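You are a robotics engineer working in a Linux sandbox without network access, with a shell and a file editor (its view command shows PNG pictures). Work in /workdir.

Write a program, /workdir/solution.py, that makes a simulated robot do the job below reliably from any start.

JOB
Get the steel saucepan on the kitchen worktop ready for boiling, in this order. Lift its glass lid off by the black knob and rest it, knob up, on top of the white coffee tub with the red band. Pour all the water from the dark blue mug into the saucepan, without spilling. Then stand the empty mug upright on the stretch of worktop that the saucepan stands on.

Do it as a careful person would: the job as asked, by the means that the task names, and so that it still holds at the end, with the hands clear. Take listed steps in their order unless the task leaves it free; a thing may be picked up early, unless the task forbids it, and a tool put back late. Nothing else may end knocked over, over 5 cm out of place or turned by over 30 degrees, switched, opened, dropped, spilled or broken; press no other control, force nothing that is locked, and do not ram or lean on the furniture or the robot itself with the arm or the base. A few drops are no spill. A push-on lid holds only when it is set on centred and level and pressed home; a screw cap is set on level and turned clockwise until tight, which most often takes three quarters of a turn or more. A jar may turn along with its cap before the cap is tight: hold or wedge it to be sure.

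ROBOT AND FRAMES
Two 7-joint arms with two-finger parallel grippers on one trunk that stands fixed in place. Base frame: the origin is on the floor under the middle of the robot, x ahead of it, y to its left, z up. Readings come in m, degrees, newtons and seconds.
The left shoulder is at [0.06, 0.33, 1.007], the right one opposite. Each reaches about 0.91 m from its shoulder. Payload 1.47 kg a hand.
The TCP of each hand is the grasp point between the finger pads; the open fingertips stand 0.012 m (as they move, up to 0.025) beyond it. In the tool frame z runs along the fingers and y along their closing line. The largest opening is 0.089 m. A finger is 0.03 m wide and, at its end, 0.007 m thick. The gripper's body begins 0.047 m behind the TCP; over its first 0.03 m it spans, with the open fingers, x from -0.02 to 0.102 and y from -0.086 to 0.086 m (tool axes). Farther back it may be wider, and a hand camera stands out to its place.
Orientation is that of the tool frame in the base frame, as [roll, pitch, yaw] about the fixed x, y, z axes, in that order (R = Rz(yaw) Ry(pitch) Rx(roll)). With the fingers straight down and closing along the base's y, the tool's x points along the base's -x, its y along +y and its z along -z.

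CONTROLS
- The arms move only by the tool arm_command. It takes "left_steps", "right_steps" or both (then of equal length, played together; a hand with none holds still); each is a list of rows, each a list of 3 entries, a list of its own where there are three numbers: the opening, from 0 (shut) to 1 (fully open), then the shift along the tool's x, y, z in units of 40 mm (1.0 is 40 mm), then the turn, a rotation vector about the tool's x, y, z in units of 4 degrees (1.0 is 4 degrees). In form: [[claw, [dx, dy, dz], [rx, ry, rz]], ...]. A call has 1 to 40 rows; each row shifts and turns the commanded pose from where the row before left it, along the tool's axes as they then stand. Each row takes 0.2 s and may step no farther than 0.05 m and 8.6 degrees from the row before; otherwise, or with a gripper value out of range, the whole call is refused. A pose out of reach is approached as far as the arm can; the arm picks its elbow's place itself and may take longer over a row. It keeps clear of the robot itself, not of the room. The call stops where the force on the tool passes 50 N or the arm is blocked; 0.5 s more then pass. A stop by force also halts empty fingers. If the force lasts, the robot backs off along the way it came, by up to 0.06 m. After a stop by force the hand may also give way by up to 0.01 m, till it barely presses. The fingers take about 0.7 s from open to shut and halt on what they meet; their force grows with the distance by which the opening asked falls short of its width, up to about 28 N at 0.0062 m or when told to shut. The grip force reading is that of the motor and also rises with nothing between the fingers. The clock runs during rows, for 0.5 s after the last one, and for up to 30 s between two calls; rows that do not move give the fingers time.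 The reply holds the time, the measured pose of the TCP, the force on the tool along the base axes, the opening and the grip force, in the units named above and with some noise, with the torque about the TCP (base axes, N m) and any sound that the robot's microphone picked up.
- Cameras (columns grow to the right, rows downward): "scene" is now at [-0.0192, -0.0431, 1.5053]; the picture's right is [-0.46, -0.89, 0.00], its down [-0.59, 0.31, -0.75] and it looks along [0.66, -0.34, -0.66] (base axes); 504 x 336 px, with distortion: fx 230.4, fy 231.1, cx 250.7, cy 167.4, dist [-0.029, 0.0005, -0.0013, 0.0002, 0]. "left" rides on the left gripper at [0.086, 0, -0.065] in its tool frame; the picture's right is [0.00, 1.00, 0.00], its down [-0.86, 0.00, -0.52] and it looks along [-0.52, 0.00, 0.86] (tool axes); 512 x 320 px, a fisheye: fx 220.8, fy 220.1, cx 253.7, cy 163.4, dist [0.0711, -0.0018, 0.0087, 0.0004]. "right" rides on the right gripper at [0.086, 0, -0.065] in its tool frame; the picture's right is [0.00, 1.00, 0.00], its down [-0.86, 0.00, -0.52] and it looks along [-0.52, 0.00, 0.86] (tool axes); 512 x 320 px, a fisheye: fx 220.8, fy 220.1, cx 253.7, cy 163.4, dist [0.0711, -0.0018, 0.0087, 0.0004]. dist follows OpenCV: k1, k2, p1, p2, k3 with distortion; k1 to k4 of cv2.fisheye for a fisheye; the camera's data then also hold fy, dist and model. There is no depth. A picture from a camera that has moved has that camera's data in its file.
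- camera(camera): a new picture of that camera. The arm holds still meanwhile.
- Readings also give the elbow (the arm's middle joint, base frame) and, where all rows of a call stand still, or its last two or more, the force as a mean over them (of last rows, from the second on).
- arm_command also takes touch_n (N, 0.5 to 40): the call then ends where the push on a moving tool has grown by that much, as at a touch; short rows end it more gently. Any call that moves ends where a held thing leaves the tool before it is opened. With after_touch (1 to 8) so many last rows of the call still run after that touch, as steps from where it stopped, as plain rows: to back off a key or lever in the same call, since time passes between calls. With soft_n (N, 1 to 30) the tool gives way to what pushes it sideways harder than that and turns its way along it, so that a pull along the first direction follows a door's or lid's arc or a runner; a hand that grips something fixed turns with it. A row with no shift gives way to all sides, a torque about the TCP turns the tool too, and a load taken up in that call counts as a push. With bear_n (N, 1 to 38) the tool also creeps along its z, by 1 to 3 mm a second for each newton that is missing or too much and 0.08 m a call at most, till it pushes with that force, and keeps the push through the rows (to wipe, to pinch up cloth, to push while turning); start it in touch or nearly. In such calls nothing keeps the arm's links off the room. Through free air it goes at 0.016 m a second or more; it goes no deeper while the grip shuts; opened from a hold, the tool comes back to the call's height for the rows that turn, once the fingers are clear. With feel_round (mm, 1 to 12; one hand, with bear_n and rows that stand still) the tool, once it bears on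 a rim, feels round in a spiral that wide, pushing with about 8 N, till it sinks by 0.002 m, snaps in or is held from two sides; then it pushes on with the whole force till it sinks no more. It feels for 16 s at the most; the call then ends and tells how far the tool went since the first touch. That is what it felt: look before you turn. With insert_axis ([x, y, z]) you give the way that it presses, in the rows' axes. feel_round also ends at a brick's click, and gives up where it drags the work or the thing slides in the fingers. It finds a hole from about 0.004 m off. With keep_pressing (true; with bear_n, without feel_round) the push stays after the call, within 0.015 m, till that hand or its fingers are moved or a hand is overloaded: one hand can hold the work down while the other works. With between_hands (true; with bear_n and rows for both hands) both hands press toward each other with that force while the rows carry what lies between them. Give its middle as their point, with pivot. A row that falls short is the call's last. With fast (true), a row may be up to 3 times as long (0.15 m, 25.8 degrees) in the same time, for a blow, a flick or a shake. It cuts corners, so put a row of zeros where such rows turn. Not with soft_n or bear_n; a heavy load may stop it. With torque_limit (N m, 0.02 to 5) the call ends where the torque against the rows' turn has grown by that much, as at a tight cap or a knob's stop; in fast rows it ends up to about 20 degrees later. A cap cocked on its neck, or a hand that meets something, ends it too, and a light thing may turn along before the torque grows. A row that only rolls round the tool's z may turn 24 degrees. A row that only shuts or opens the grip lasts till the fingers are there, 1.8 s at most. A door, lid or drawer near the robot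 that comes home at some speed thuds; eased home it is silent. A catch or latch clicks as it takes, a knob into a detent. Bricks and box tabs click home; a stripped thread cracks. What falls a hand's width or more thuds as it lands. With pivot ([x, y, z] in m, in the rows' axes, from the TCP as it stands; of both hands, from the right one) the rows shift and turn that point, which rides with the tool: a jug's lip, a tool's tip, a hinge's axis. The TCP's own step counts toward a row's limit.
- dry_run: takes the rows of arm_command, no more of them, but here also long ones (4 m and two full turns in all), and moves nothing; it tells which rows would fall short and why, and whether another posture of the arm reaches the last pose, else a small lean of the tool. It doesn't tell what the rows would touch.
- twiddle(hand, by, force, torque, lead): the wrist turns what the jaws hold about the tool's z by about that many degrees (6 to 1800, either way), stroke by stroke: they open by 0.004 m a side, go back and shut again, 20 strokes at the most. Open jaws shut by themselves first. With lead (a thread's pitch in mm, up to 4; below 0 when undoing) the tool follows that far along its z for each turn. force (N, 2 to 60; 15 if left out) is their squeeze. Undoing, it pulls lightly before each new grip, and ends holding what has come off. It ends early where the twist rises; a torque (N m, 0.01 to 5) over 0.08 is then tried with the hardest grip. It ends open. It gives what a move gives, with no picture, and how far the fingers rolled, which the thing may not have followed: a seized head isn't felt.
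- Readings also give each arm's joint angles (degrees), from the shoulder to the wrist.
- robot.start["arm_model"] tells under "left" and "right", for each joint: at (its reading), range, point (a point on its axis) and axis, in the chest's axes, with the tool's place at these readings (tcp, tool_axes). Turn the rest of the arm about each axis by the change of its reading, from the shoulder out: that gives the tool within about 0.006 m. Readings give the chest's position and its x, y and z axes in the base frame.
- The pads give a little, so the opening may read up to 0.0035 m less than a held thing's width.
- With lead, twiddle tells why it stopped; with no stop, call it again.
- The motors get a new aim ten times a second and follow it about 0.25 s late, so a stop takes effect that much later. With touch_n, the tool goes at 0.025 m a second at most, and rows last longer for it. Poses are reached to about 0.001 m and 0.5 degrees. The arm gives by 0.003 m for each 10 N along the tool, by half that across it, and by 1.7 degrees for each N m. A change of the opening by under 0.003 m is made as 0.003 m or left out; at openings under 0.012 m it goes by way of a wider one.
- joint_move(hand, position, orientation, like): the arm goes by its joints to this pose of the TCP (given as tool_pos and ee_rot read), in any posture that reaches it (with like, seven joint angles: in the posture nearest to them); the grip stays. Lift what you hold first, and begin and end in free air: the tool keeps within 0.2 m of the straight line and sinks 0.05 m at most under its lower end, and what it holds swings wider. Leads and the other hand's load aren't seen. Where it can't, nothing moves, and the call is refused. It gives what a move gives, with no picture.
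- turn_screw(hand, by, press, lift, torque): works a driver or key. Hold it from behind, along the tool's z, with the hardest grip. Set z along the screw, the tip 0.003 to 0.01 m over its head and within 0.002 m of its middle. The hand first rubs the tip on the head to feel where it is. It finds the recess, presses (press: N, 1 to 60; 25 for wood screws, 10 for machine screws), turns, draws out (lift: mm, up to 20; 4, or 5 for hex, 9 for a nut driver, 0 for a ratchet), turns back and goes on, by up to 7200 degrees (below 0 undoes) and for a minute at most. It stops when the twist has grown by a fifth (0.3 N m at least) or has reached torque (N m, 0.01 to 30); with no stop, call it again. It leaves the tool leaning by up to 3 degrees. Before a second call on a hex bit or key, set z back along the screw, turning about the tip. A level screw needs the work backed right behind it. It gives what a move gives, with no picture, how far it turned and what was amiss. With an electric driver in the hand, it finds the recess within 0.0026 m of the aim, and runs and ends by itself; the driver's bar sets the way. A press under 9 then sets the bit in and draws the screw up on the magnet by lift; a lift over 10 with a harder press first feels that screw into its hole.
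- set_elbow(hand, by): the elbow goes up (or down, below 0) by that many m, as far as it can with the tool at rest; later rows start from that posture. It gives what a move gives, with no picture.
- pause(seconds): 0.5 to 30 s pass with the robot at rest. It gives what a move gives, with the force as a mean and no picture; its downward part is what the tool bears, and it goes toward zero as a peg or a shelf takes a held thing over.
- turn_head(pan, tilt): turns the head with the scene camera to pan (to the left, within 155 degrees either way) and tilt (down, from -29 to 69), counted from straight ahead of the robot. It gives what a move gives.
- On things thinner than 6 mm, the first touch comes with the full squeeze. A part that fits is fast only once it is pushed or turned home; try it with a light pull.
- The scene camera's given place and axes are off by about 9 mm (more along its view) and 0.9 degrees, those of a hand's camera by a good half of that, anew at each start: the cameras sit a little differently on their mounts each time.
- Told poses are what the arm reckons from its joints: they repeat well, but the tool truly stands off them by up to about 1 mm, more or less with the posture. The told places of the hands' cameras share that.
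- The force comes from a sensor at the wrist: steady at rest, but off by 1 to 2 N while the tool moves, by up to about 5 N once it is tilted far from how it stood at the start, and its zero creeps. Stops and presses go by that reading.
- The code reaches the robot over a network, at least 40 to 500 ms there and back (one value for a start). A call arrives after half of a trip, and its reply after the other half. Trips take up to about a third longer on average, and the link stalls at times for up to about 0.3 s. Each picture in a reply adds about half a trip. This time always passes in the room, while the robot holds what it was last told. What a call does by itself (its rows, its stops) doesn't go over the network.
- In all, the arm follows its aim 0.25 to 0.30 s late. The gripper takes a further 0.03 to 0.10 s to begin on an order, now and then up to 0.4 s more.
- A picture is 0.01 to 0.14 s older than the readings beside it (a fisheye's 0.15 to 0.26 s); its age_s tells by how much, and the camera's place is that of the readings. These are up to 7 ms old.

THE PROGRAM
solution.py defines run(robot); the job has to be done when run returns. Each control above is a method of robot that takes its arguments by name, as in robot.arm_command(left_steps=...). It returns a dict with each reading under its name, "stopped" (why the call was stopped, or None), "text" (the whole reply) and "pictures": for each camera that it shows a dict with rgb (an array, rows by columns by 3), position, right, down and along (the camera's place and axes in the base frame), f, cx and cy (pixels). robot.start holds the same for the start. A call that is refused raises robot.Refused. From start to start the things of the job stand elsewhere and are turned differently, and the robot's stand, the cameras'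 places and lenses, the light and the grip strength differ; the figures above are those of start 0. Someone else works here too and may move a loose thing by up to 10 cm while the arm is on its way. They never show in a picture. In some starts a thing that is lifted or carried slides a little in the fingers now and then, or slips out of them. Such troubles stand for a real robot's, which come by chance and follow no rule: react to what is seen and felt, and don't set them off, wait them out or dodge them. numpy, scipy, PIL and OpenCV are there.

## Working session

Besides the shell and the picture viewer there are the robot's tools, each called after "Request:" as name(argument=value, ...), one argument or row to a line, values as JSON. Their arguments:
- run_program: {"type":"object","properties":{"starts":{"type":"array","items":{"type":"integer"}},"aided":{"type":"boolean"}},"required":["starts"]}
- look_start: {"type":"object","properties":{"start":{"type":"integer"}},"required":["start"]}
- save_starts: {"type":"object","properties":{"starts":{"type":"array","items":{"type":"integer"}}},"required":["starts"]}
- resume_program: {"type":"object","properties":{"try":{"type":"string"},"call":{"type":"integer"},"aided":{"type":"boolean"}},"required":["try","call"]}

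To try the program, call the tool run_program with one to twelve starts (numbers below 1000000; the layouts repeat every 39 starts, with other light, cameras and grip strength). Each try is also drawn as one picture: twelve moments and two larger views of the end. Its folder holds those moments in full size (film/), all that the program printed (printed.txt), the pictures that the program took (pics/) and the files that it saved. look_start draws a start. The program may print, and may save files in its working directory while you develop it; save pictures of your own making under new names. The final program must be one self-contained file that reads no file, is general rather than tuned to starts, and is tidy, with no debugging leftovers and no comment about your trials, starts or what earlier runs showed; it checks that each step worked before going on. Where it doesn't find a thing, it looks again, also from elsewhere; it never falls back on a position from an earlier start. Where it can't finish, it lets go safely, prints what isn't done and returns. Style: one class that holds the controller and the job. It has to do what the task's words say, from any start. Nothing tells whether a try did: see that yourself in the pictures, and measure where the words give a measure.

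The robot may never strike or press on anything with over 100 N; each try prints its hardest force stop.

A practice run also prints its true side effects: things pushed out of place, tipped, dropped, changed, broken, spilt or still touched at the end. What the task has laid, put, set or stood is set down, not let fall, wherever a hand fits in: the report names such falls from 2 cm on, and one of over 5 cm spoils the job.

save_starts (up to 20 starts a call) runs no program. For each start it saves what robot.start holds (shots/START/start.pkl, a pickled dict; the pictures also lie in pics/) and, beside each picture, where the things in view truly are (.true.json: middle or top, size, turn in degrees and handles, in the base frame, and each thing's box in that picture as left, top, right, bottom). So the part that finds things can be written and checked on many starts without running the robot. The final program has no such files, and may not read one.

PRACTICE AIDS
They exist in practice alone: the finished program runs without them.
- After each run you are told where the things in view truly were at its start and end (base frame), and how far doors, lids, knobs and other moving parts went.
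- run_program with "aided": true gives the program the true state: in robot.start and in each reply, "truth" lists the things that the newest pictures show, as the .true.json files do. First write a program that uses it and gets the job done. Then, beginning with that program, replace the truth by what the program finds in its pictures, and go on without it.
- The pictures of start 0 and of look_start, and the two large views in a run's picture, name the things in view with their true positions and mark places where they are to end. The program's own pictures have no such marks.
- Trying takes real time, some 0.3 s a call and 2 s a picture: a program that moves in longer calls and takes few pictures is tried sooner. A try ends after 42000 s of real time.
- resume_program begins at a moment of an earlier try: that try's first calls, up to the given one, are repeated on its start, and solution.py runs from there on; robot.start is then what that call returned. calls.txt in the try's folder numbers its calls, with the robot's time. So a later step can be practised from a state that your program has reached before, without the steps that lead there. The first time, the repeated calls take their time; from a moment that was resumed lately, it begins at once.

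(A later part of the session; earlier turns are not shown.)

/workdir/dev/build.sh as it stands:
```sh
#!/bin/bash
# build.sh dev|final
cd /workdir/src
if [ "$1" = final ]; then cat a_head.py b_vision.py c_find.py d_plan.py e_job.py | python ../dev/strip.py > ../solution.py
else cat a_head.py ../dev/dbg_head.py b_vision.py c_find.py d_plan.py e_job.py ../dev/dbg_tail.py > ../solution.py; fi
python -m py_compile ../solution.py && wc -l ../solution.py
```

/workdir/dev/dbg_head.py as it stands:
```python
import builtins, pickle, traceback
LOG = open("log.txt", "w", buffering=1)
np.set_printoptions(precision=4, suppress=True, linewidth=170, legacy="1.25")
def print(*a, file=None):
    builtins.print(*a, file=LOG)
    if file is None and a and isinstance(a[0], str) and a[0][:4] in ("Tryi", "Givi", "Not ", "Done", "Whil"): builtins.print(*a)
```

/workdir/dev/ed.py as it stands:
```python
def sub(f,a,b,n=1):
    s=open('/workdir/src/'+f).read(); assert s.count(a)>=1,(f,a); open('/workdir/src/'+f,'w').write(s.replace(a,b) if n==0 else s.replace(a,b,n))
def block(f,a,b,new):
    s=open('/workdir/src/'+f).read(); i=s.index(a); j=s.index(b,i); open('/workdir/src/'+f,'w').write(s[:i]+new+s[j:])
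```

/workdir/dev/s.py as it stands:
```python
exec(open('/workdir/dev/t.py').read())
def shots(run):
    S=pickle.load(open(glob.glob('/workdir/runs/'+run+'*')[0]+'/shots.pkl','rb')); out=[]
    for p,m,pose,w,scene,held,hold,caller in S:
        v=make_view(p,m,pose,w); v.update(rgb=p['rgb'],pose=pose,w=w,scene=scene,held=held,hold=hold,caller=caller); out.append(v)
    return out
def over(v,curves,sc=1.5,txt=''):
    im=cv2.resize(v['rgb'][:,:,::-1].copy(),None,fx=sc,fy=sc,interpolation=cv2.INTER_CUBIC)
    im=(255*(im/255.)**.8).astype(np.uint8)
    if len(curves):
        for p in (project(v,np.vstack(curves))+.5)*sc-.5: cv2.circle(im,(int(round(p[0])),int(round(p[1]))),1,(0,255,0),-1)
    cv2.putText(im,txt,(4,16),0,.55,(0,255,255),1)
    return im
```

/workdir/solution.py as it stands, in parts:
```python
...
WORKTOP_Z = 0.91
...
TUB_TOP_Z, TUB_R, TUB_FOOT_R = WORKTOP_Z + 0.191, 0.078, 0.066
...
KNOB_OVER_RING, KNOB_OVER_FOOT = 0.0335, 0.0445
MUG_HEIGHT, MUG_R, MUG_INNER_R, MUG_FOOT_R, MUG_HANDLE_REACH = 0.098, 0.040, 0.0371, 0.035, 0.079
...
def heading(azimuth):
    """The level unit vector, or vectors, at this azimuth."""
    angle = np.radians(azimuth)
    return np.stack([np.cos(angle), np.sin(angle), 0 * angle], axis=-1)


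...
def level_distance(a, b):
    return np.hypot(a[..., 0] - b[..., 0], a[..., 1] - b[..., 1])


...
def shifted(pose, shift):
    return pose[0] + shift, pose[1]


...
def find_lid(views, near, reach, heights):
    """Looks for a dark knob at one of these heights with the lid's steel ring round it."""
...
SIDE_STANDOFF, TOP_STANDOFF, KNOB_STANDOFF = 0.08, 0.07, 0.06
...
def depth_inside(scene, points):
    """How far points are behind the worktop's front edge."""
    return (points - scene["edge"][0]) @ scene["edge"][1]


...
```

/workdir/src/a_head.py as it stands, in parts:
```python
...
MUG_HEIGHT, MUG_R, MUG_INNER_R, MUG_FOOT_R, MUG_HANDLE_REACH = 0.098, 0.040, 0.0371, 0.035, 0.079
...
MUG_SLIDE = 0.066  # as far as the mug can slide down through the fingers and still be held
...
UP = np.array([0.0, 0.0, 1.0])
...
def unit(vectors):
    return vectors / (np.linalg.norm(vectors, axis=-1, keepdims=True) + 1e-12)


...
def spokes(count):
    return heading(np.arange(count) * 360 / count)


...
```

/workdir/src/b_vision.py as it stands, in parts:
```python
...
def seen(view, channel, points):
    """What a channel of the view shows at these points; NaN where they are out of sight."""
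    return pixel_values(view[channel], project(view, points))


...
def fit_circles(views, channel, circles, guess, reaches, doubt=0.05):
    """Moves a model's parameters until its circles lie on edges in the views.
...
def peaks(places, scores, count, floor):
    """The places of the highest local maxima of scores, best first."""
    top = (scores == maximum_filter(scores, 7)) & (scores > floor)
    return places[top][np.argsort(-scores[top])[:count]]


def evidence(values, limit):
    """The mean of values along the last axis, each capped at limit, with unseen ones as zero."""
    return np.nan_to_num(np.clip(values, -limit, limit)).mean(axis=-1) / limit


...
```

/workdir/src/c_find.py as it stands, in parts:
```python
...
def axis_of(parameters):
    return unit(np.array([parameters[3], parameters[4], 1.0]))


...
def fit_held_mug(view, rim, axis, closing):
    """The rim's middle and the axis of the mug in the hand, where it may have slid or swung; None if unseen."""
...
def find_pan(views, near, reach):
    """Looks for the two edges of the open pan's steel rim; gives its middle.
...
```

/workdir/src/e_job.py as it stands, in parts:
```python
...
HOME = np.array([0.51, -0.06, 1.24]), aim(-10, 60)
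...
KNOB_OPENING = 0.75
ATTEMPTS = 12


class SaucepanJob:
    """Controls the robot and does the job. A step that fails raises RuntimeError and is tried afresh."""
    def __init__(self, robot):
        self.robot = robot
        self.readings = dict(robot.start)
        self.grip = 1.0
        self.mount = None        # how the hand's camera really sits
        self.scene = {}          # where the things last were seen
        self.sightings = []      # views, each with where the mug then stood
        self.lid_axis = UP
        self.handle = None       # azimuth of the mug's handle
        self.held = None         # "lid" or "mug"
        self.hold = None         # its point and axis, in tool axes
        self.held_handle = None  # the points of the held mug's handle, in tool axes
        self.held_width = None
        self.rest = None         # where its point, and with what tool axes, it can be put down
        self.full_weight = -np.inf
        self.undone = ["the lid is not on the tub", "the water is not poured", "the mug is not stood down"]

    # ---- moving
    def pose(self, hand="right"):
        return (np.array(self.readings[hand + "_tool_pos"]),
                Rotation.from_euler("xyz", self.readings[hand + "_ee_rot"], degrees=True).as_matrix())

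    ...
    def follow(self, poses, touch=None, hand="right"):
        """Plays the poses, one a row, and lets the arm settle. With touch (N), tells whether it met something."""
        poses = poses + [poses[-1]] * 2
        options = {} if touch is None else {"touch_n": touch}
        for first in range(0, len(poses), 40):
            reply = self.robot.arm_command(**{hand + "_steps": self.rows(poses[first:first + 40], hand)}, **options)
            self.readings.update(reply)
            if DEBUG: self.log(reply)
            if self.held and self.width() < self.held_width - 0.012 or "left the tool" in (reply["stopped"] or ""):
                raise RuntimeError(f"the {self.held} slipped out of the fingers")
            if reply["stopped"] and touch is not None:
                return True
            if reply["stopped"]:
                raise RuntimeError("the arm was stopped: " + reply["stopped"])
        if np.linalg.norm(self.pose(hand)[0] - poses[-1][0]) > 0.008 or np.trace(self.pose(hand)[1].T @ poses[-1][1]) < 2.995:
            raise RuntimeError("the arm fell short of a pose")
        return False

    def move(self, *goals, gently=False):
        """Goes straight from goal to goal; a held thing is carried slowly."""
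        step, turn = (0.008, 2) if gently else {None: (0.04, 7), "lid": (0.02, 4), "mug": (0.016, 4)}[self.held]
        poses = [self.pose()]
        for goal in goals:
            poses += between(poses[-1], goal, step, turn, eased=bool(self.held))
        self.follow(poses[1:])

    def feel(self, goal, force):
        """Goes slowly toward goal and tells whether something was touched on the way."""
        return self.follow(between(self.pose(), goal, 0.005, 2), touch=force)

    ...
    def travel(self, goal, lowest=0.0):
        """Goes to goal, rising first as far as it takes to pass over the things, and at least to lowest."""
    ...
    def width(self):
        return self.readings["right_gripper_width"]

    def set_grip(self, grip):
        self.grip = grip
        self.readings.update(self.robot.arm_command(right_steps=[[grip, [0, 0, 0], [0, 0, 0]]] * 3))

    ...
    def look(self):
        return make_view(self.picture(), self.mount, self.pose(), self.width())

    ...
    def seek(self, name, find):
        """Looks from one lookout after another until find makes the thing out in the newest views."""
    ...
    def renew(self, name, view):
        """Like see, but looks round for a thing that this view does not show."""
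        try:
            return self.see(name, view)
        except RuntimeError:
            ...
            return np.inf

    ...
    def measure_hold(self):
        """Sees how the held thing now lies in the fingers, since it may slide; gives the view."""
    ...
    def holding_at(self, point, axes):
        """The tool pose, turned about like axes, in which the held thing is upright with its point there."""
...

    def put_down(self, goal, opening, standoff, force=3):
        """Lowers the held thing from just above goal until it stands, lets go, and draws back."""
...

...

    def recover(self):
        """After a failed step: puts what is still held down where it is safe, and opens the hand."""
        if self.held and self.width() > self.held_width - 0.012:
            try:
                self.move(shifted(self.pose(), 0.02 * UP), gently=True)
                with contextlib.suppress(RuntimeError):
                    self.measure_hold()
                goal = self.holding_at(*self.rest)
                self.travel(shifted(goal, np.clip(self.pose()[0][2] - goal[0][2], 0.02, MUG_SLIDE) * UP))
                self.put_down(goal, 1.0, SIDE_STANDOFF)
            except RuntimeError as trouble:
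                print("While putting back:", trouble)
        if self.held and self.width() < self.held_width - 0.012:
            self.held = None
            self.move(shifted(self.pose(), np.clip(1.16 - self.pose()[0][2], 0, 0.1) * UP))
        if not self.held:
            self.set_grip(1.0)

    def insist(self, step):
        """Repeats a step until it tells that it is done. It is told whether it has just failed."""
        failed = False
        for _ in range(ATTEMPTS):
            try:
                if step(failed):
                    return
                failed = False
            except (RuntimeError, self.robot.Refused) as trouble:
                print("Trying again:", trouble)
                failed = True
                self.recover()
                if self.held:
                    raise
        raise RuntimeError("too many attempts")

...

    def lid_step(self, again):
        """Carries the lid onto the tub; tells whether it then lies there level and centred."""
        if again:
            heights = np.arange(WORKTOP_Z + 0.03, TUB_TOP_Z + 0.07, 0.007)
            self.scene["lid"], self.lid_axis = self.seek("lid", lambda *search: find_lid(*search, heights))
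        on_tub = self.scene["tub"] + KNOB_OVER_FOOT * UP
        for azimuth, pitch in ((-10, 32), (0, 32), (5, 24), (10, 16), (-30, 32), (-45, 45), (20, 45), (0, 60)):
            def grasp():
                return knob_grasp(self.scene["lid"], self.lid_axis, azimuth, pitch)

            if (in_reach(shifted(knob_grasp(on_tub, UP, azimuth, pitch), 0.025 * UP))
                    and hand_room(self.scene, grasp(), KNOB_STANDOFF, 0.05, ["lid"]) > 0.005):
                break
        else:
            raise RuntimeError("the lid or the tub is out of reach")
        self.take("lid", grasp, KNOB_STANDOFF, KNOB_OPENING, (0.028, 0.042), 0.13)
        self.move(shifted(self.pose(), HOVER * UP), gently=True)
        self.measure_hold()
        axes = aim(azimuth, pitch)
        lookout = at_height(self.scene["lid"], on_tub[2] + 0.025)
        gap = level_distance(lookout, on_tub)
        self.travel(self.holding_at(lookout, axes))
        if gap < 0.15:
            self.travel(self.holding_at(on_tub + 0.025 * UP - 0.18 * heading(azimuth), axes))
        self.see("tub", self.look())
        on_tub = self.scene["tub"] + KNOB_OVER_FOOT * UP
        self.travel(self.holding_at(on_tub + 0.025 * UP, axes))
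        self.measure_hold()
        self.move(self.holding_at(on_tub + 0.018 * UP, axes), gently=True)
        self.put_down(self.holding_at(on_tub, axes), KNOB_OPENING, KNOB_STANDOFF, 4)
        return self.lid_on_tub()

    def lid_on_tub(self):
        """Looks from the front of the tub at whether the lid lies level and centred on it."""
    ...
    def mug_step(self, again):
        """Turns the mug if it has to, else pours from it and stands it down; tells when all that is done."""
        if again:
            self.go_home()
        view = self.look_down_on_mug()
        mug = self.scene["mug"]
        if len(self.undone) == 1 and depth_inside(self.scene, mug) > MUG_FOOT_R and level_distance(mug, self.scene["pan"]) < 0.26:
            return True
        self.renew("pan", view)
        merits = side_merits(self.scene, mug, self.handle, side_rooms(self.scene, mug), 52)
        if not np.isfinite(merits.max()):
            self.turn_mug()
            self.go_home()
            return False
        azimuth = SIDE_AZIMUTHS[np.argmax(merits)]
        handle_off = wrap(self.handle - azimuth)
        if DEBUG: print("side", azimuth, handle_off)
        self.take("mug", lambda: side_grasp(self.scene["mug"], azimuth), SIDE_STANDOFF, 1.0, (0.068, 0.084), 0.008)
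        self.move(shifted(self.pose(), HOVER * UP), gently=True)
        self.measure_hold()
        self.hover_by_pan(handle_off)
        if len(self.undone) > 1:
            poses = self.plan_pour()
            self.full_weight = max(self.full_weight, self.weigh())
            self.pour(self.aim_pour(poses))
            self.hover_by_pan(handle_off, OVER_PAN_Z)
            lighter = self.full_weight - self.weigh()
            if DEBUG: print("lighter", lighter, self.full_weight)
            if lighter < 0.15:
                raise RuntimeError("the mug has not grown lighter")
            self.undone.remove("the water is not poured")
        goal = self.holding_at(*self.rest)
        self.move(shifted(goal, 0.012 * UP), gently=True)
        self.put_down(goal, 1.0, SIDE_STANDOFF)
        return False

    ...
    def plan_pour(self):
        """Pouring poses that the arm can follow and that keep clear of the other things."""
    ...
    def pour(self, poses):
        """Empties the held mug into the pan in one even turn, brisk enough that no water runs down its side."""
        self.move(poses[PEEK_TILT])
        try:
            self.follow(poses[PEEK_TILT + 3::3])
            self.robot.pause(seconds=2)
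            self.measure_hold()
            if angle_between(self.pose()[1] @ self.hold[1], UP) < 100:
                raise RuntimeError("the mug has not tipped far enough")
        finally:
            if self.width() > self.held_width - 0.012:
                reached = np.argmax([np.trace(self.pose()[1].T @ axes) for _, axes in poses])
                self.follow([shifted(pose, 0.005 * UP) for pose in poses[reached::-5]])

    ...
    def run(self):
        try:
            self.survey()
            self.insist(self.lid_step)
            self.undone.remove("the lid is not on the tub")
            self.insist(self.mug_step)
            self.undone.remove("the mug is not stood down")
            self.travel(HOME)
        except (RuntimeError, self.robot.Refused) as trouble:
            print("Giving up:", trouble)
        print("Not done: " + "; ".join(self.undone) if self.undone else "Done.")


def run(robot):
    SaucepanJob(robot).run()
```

View /workdir/dev/v.png

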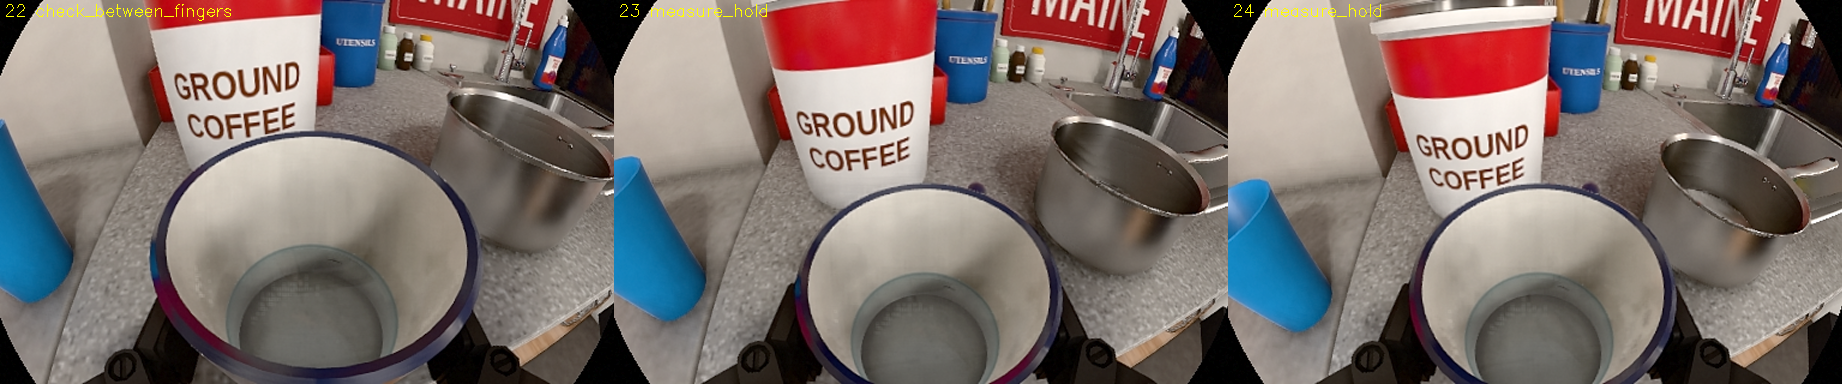

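```bash
cd /workdir && python - <<'E'
exec(open('/workdir/dev/ed.py').read())
block('c_find.py','def fit_held_mug(','def find_pan(','''def fit_held_mug(view, rim, axis, closing):
    """The rim's middle and the axis of the mug in the hand, where it may have slid or swung; None if unseen."""
    ahead = unit(np.cross(closing, axis))
    frame = np.column_stack([ahead, np.cross(axis, ahead), axis])
    tries = np.stack(np.meshgrid(np.arange(-0.02, 0.031, 0.0015), 0, np.arange(-MUG_SLIDE, 0.017, 0.0015),
                                 np.arange(-0.5, 0.51, 0.1), 0), axis=-1).squeeze()
    axes = unit(tries[..., 3:] @ frame.T[:2] + axis)[..., None, :]
    out = spokes(24) @ frame.T
    out = unit(out - axes * np.sum(out * axes, axis=-1, keepdims=True))
    inside, on_rim = (seen(view, "light", rim + (tries[..., :3] @ frame.T)[..., None, :] + radius * out)
                      for radius in (MUG_INNER_R - 0.002, MUG_R - 0.001))
    scores = evidence(inside - on_rim, 0.8) - 0.25 * abs(tries[..., 3])

    def circles(x):
        return [(rim + frame @ x[:3], frame @ axis_of(x), MUG_INNER_R, -1, 0)]

    fits = [fit_circles([view], "grey", circles, guess, (6, 4, 2, 2)) for guess in peaks(tries, scores, 4, -1)]
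    x, share = max(fits, key=lambda fit: fit[1] - 0.5 * abs(fit[0][3]))
    if DEBUG: print("  held mug", x, share)
    return circles(x)[0][:2] if share > 0.6 else None


''')
E
cat > dev/pk5.py <<'E'
exec(open('/workdir/dev/s.py').read())
DEBUG=False
T=[]
for d in sorted(glob.glob('/workdir/runs/01[3-7]_*')+glob.glob('/workdir/runs/02[5-9]_*')):
    try: S=shots(d.split('/')[-1])
    except Exception: continue
    out=[]
    for v in S:
        if v['caller']=='measure_hold' and v['held']=='mug':
            t=time.time();place,axes=v['pose']; r=fit_held_mug(v,place+axes@v['hold'][0],axes@v['hold'][1],axes[:,1]); T.append(time.time()-t)
            out.append('None' if r is None else '%d/%d'%(round(1000*(axes.T@(r[0]-place))[0]),np.degrees(np.arcsin((axes.T@r[1])[2]))+10))
        if v['caller']=='check_between_fingers' and v['w']>0.08:
            r=fit_held_mug(v,v['scene']['mug'],UP,v['pose'][1][:,1]); out.append('None' if r is None else 'c%d'%(1000*np.linalg.norm(r[0]-v['scene']['mug'])))
    print(d[-11:],' '.join(out[:16]))
print(np.mean(T))
E
python dev/pk5.py
```

```text
013_start16 c0 49/-1 49/-1 49/0 48/0
/014_start0 c0 c0 c0 48/0 44/-1 44/-1 44/-1
014_start17 c0 48/0 48/0 48/0 42/0
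/014_start2 c0 c0 48/-2 48/0 44/-1 44/0
014_start29 c0 c0 47/0 47/0 47/0 36/0
015_start29 c0 c0 15/0 15/0 15/0 14/0
015_start36 c0 c0 c0 48/0 48/0 48/0 49/0
/016_start1 c1 c1 48/0 48/0 48/0 46/0
016_start10 c1 c1 48/0 48/0 48/0 46/0
016_start14 c0 48/0 48/0 48/0 42/0
016_start26 c0 48/0 48/-1 48/-1 48/0
016_start35 c0 47/0 47/0 47/0 47/0
/016_start6 c2 c1 49/0 47/1 47/1 43/3
/016_start7 c1 49/0 49/0 49/0 44/0
/016_start8 c0 c0 48/0 49/0 49/0 49/0
017_start42 c0 48/0 48/0 48/0 49/0
017_start43 c0 47/0 47/0 47/0 47/0
017_start44 c1 c0 c0 48/0 49/0 49/0 45/1
017_start48 c0 c0 48/0 40/-1 40/-1 35/0
017_start50 c0 c0 49/0 49/0 49/0 49/0
017_start51 c0 c0 48/0 45/0 45/0 45/0
017_start52 c0 c0 48/0 48/0 48/0 49/0
017_start54 c0 49/0 49/0 49/0 49/0
017_start57 c0 c0 49/0 48/-1 49/0 49/0
017_start58 c1 50/0 50/0 50/0 50/0
017_start59 c3 46/-3 47/-2 47/0 47/0
017_start60 c0 c1 49/0 49/0 49/0 49/0
025_start51 c0 48/0 9/0 c0 48/-1 47/0 47/0 47/0 c3 48/0 47/0 48/0 55/-4 c3 48/0 47/0
025_start61 c1 47/0 48/0 48/0 48/0
025_start62 c0 c1 48/0 48/0 48/0 48/0
025_start63 c1 47/0 47/0 47/0 47/0
025_start64 c1 30/0 22/0 c1 48/0 49/0 49/0 49/0 48/0
025_start66 c0 c1 47/0 47/0 47/0 47/0
025_start67 c0 c2 48/0 48/0 48/0 48/0
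025_start69 c0 c0 47/0 44/-1 44/-1 39/0
025_start70 c0 c0 48/0 48/0 48/0 47/0
025_start71 c0 c0 43/-1 33/-1 28/-1 28/-1
025_start72 c0 c0 47/0 47/0 47/0 47/0
025_start73 c0 c0
026_start44 c1 48/0 48/0 46/0 40/-1 41/-1
026_start48 c0 48/0 47/0 47/0 47/0 42/2
026_start51 c0 48/0 48/0 48/0 48/0 48/0
026_start64 c1 49/0 49/0 39/-1 34/-2 29/-1
026_start73 c0 c0 48/0 16/0 -1/0 c0 47/0 47/0 45/-1 45/-1 45/-1
026_start76 c0 c1 27/0 27/0 c1 48/0 48/0 48/0 48/0 48/0
026_start77 c2 50/0 50/0 50/0 50/0 50/0
0.3661055004541775
```

```bash
cd /workdir && python - <<'E'
exec(open('/workdir/dev/ed.py').read())
sub('e_job.py','''        self.undone = ["the lid is not on the tub", "the water is not poured", "the mug is not stood down"]
''','''        self.done = dict.fromkeys(UNDONE, False)
''')
sub('e_job.py','ATTEMPTS = 12\n','''ATTEMPTS = 12
UNDONE = {"lid": "the lid is not on the tub", "water": "the water is not poured", "mug": "the mug is not stood down"}
''')
block('e_job.py','    def lid_step(self, again):','        on_tub = self.scene["tub"] + KNOB_OVER_FOOT * UP\n        for azimuth','''    def lid_step(self, again):
        """Tells whether the lid lies level and centred on the tub; if it does not, carries it there."""
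        self.done["lid"] = False
        if again:
            heights = np.arange(WORKTOP_Z + 0.03, TUB_TOP_Z + 0.07, 0.007)
            self.scene["lid"], self.lid_axis = self.seek("lid", lambda *search: find_lid(*search, heights))
            self.renew("tub", self.look())
        if level_distance(self.scene["lid"], self.scene["tub"]) < TUB_R:
            self.done["lid"] = self.lid_on_tub()
        if not self.done["lid"]:
            self.carry_lid()
        return self.done["lid"]

    def carry_lid(self):
        """Takes the lid by its knob, looks where the tub now is, and lowers the lid onto it by feel."""
''')
sub('e_job.py','''KNOB_OPENING, KNOB_STANDOFF, 4)
        return self.lid_on_tub()
''','''KNOB_OPENING, KNOB_STANDOFF, 4)
''')
sub('e_job.py','''        if len(self.undone) == 1 and depth_inside(self.scene, mug) > MUG_FOOT_R and level_distance(mug, self.scene["pan"]) < 0.26:
            return True
        self.renew("pan", view)
''','''        if self.done["water"] and depth_inside(self.scene, mug) > MUG_FOOT_R:
            self.done["mug"] = level_distance(mug, self.scene["pan"]) < 0.26
        if self.done["mug"]:
            return True
        self.renew("pan", view)
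''')
sub('e_job.py','if len(self.undone) > 1:','if not self.done["water"]:')
sub('e_job.py','self.undone.remove("the water is not poured")','self.done["water"] = True')
block('e_job.py','            self.insist(self.lid_step)','def run(robot):','''            for step in (self.lid_step, self.mug_step, self.lid_step):
                self.insist(step)
            self.travel(HOME)
        except (RuntimeError, self.robot.Refused) as trouble:
            print("Giving up:", trouble)
        undone = [UNDONE[name] for name, done in self.done.items() if not done]
        print("Not done: " + "; ".join(undone) if undone else "Done.")


''')
block('e_job.py','    def recover(self):','    def insist(','''    def put_back(self):
        """Stands the held thing on its resting place, lowering it by feel since it may have slid."""
        self.move(shifted(self.pose(), 0.02 * UP), gently=True)
        with contextlib.suppress(RuntimeError):
            self.measure_hold()
        goal = self.holding_at(*self.rest)
        self.travel(shifted(goal, np.clip(self.pose()[0][2] - goal[0][2], 0.02, MUG_SLIDE) * UP))
        self.put_down(goal, 1.0, SIDE_STANDOFF)

    def recover(self):
        """After a failed step: puts down what is still held, and opens the hand once it is empty."""
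        for _ in range(3):
            if self.held and not self.slipped():
                try:
                    self.put_back()
                except RuntimeError as trouble:
                    print("While putting back:", trouble)
        if self.slipped():
            self.held = None
            self.move(shifted(self.pose(), np.clip(1.16 - self.pose()[0][2], 0, 0.1) * UP))
        if not self.held:
            self.set_grip(1.0)

''')
sub('e_job.py','if self.held and self.width() < self.held_width - 0.012 or "left the tool"','if self.slipped() or "left the tool"')
sub('e_job.py','            if self.width() > self.held_width - 0.012:\n','            if not self.slipped():\n')
sub('e_job.py','''    def set_grip(self, grip):''','''    def slipped(self):
        return self.held is not None and self.width() < self.held_width - 0.012

    def set_grip(self, grip):''')
E
cat > dev/fault_tail.py <<'E'

_see, _take, _aim = SaucepanJob.see, SaucepanJob.take, SaucepanJob.aim_pour
FIRED = set()
def once(k):
    if k in FIRED: return False
    FIRED.add(k); print("FAULT", k); return True
def see(self, name, view):
    r = _see(self, name, view)
    if name == "tub" and self.held == "lid" and once("tub"): self.scene["tub"] = self.scene["tub"] + 0.035 * heading(RNG.uniform(90, 270))
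    return r
def take(self, name, *a):
    if name == "lid" and once("lid"):
        d = 0.07 * heading(RNG.uniform(90, 270)); self.scene["lid"] = self.scene["lid"] + d; self.scene["pan"] = self.scene["pan"] + d
    return _take(self, name, *a)
_ld = SaucepanJob.look_down_on_mug
def ld(self):
    if once("mug"): self.scene["mug"] = self.scene["mug"] + 0.09 * heading(RNG.uniform(90, 270))
    return _ld(self)
def aim_pour(self, poses):
    if once("pan"):
        d = 0.08 * heading(RNG.uniform(0, 360)); print("shift", d); self.scene["pan"] = self.scene["pan"] + d; poses = self.plan_pour()
    return _aim(self, poses)
SaucepanJob.see, SaucepanJob.take, SaucepanJob.aim_pour, SaucepanJob.look_down_on_mug = see, take, aim_pour, ld
RNG = np.random.default_rng()
E
dev/build.sh dev; cat dev/fault_tail.py >> solution.py; python -m py_compile solution.py
```

```text
1220 ../solution.py
```

Request:
run_program(
  starts=[81,98,100,87],
)

```text
start 81: the program ran to its end; ended at 229 s after 111 calls; force stops 0; side effects: none; picture: runs/027_start81/film.png
truly, at the start (base frame, m): saucepan lid middle [0.509, -0.311, 1.008], turned -135.0 degrees; coffee tub middle [0.784, -0.212, 1.004], turned -127.0 degrees; mug middle [0.62, -0.089, 0.959], turned -43.0 degrees; saucepan middle [0.459, -0.361, 0.951], turned -135.0 degrees; left kitchen worktop top [0.715, -0.371, 0.91], turned -135.0 degrees; striped dish towel middle [0.593, -0.397, 1.379], its own corners [[0.585, -0.381, 1.164], [0.586, -0.437, 1.18], [0.524, -0.379, 1.581], [0.644, -0.375, 1.492]], 14% lying open; lid middle [0.784, -0.212, 1.096], turned -127.0 degrees; plastic cup middle [0.778, -0.014, 0.965], turned -135.0 degrees
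truly, at the end (base frame, m): saucepan lid middle [0.783, -0.208, 1.126], turned -135.0 degrees; coffee tub middle [0.783, -0.212, 1.004], turned -127.0 degrees; mug middle [0.588, -0.183, 0.959], turned -63.0 degrees; saucepan middle [0.459, -0.361, 0.951], turned -135.0 degrees; left kitchen worktop top [0.715, -0.371, 0.91], turned -135.0 degrees; lid middle [0.783, -0.212, 1.096], turned -127.0 degrees; striped dish towel middle [0.593, -0.397, 1.379], its own corners [[0.585, -0.381, 1.164], [0.586, -0.437, 1.18], [0.524, -0.379, 1.581], [0.644, -0.375, 1.492]], 14% lying open; plastic cup middle [0.778, -0.014, 0.965], turned -135.0 degrees
truly, parts that move: left kitchen cupboard door turns from 0 (shut) to 94 (open) degrees: 0 at the start, 0 to 0 on the way, 0 at the end
Trying again: the pan is not where it was
Done.

start 98: the program ran to its end; ended at 294 s after 157 calls; force stops 0; side effects: none; picture: runs/027_start98/film.png
truly, at the start (base frame, m): saucepan lid middle [0.545, -0.276, 1.008], turned -135.0 degrees; coffee tub middle [0.824, -0.158, 1.004], turned -132.0 degrees; mug middle [0.681, -0.074, 0.959], turned -4.0 degrees; saucepan middle [0.495, -0.326, 0.951], turned -135.0 degrees; left kitchen worktop top [0.75, -0.336, 0.91], turned -135.0 degrees; striped dish towel middle [0.629, -0.361, 1.379], its own corners [[0.62, -0.345, 1.164], [0.622, -0.402, 1.18], [0.559, -0.344, 1.581], [0.679, -0.34, 1.492]], 14% lying open; lid middle [0.824, -0.158, 1.096], turned -132.0 degrees; plastic cup middle [0.813, 0.021, 0.965], turned -135.0 degrees
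truly, at the end (base frame, m): saucepan lid middle [0.789, -0.155, 1.126], turned -135.0 degrees; coffee tub middle [0.824, -0.157, 1.004], turned -132.0 degrees; mug middle [0.681, -0.074, 0.959], turned -4.0 degrees; saucepan middle [0.494, -0.326, 0.951], turned -135.0 degrees; left kitchen worktop top [0.75, -0.336, 0.91], turned -135.0 degrees; lid middle [0.824, -0.157, 1.096], turned -132.0 degrees; plastic cup middle [0.813, 0.021, 0.965], turned -135.0 degrees; striped dish towel middle [0.629, -0.361, 1.379], its own corners [[0.62, -0.345, 1.164], [0.622, -0.402, 1.18], [0.559, -0.344, 1.581], [0.679, -0.34, 1.492]], 14% lying open; wooden spatula middle [0.837, -0.453, 1.068], turned 90.0 degrees; slotted spoon middle [0.787, -0.474, 1.081], turned 150.0 degrees; mixing bowl middle [0.951, -0.357, 0.972], turned -135.0 degrees; mixing bowl middle [0.951, -0.357, 0.968], turned -135.0 degrees; mixing bowl middle [0.951, -0.357, 0.965], turned -135.0 degrees; whisk middle [0.86, -0.478, 1.064], turned 71.0 degrees
Trying again: the tub is not where it was
Trying again: the tub is not where it was
Trying again: the tub is not where it was
Trying again: the tub is not where it was
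Trying again: the tub is not where it was
Trying again: the tub is not where it was
Trying again: the tub is not where it was
Trying again: the tub is not where it was
Trying again: the tub is not where it was
Trying again: the tub is not where it was
Trying again: the tub is not where it was
Giving up: too many attempts
Not done: the lid is not on the tub; the water is not poured; the mug is not stood down

start 100: the program ran to its end; ended at 280 s after 144 calls; force stops 0; side effects: none; picture: runs/027_start100/film.png
truly, at the start (base frame, m): saucepan lid middle [0.509, -0.311, 1.008], turned -135.0 degrees; coffee tub middle [0.735, -0.259, 1.004], turned 40.0 degrees; mug middle [0.614, -0.129, 0.959], turned -24.0 degrees; saucepan middle [0.459, -0.361, 0.951], turned -135.0 degrees; left kitchen worktop top [0.715, -0.371, 0.91], turned -135.0 degrees; striped dish towel middle [0.593, -0.397, 1.379], its own corners [[0.585, -0.381, 1.164], [0.586, -0.437, 1.18], [0.524, -0.379, 1.581], [0.644, -0.375, 1.492]], 14% lying open
truly, at the end (base frame, m): saucepan lid middle [0.709, -0.237, 1.126], turned -135.0 degrees; coffee tub middle [0.734, -0.259, 1.004], turned 40.0 degrees; mug middle [0.614, -0.129, 0.959], turned -24.0 degrees; saucepan middle [0.459, -0.361, 0.951], turned -135.0 degrees; left kitchen worktop top [0.715, -0.371, 0.91], turned -135.0 degrees; lid middle [0.734, -0.259, 1.096], turned 40.0 degrees; striped dish towel middle [0.593, -0.397, 1.379], its own corners [[0.585, -0.381, 1.164], [0.586, -0.437, 1.18], [0.524, -0.379, 1.581], [0.644, -0.375, 1.492]], 14% lying open; plastic cup middle [0.778, -0.014, 0.965], turned -135.0 degrees; slotted spoon middle [0.752, -0.509, 1.081], turned 150.0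 degrees; wooden spatula middle [0.802, -0.489, 1.068], turned 90.0 degrees; wooden spoon middle [0.763, -0.57, 1.068], turned -136.0 degrees; whisk middle [0.824, -0.514, 1.064], turned 71.0 degrees; mixing bowl middle [0.916, -0.392, 0.972], turned -135.0 degrees
Trying again: the lid is not where it was
Trying again: the tub is not where it was
Trying again: the tub is not where it was
Trying again: the tub is not where it was
Trying again: the tub is not where it was
Trying again: the tub is not where it was
Trying again: the tub is not where it was
Trying again: the tub is not where it was
Trying again: the tub is not where it was
Trying again: the tub is not where it was
Trying again: the tub is not where it was
Giving up: too many attempts
Not done: the lid is not on the tub; the water is not poured; the mug is not stood down

start 87: the program ran to its end; ended at 241 s after 149 calls; force stops 0; side effects: none; picture: runs/027_start87/film.png
truly, at the start (base frame, m): saucepan lid middle [0.509, -0.311, 1.008], turned -135.0 degrees; coffee tub middle [0.753, -0.237, 1.004], turned -135.0 degrees; mug middle [0.645, -0.088, 0.959], turned -29.0 degrees; saucepan middle [0.459, -0.361, 0.951], turned -135.0 degrees; left kitchen worktop top [0.715, -0.372, 0.91], turned -135.0 degrees; striped dish towel middle [0.593, -0.397, 1.379], its own corners [[0.585, -0.381, 1.164], [0.586, -0.437, 1.18], [0.524, -0.379, 1.581], [0.643, -0.375, 1.492]], 14% lying open; lid middle [0.753, -0.237, 1.096], turned -135.0 degrees; plastic cup middle [0.778, -0.014, 0.965], turned -135.0 degrees
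truly, at the end (base frame, m): saucepan lid middle [0.72, -0.247, 1.126], turned -135.0 degrees; coffee tub middle [0.753, -0.237, 1.004], turned -135.0 degrees; mug middle [0.645, -0.088, 0.959], turned -29.0 degrees; saucepan middle [0.459, -0.361, 0.951], turned -135.0 degrees; left kitchen worktop top [0.715, -0.372, 0.91], turned -135.0 degrees; lid middle [0.753, -0.237, 1.096], turned -135.0 degrees; striped dish towel middle [0.593, -0.397, 1.379], its own corners [[0.585, -0.381, 1.164], [0.586, -0.437, 1.18], [0.524, -0.379, 1.581], [0.643, -0.375, 1.492]], 14% lying open; plastic cup middle [0.778, -0.014, 0.965], turned -135.0 degrees; slotted spoon middle [0.752, -0.509, 1.081], turned 150.0 degrees; wooden spatula middle [0.802, -0.489, 1.068], turned 90.0 degrees; whisk middle [0.824, -0.514, 1.064], turned 71.0 degrees; wooden spoon middle [0.762, -0.57, 1.068], turned -136.0 degrees; mixing bowl middle [0.916, -0.392, 0.972], turned -135.0 degrees; mixing bowl middle [0.916, -0.392, 0.968], turned -135.0 degrees; mixing bowl middle [0.916, -0.392, 0.965], turned -135.0 degrees
Trying again: the tub is not where it was
Trying again: the tub is not where it was
Trying again: the tub is not where it was
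Trying again: the tub is not where it was
Trying again: the tub is not where it was
Trying again: the tub is not where it was
Trying again: the tub is not where it was
Trying again: the tub is not where it was
Trying again: the tub is not where it was
Trying again: the tub is not where it was
Trying again: the tub is not where it was
Giving up: too many attempts
Not done: the lid is not on the tub; the water is not poured; the mug is not stood down
```

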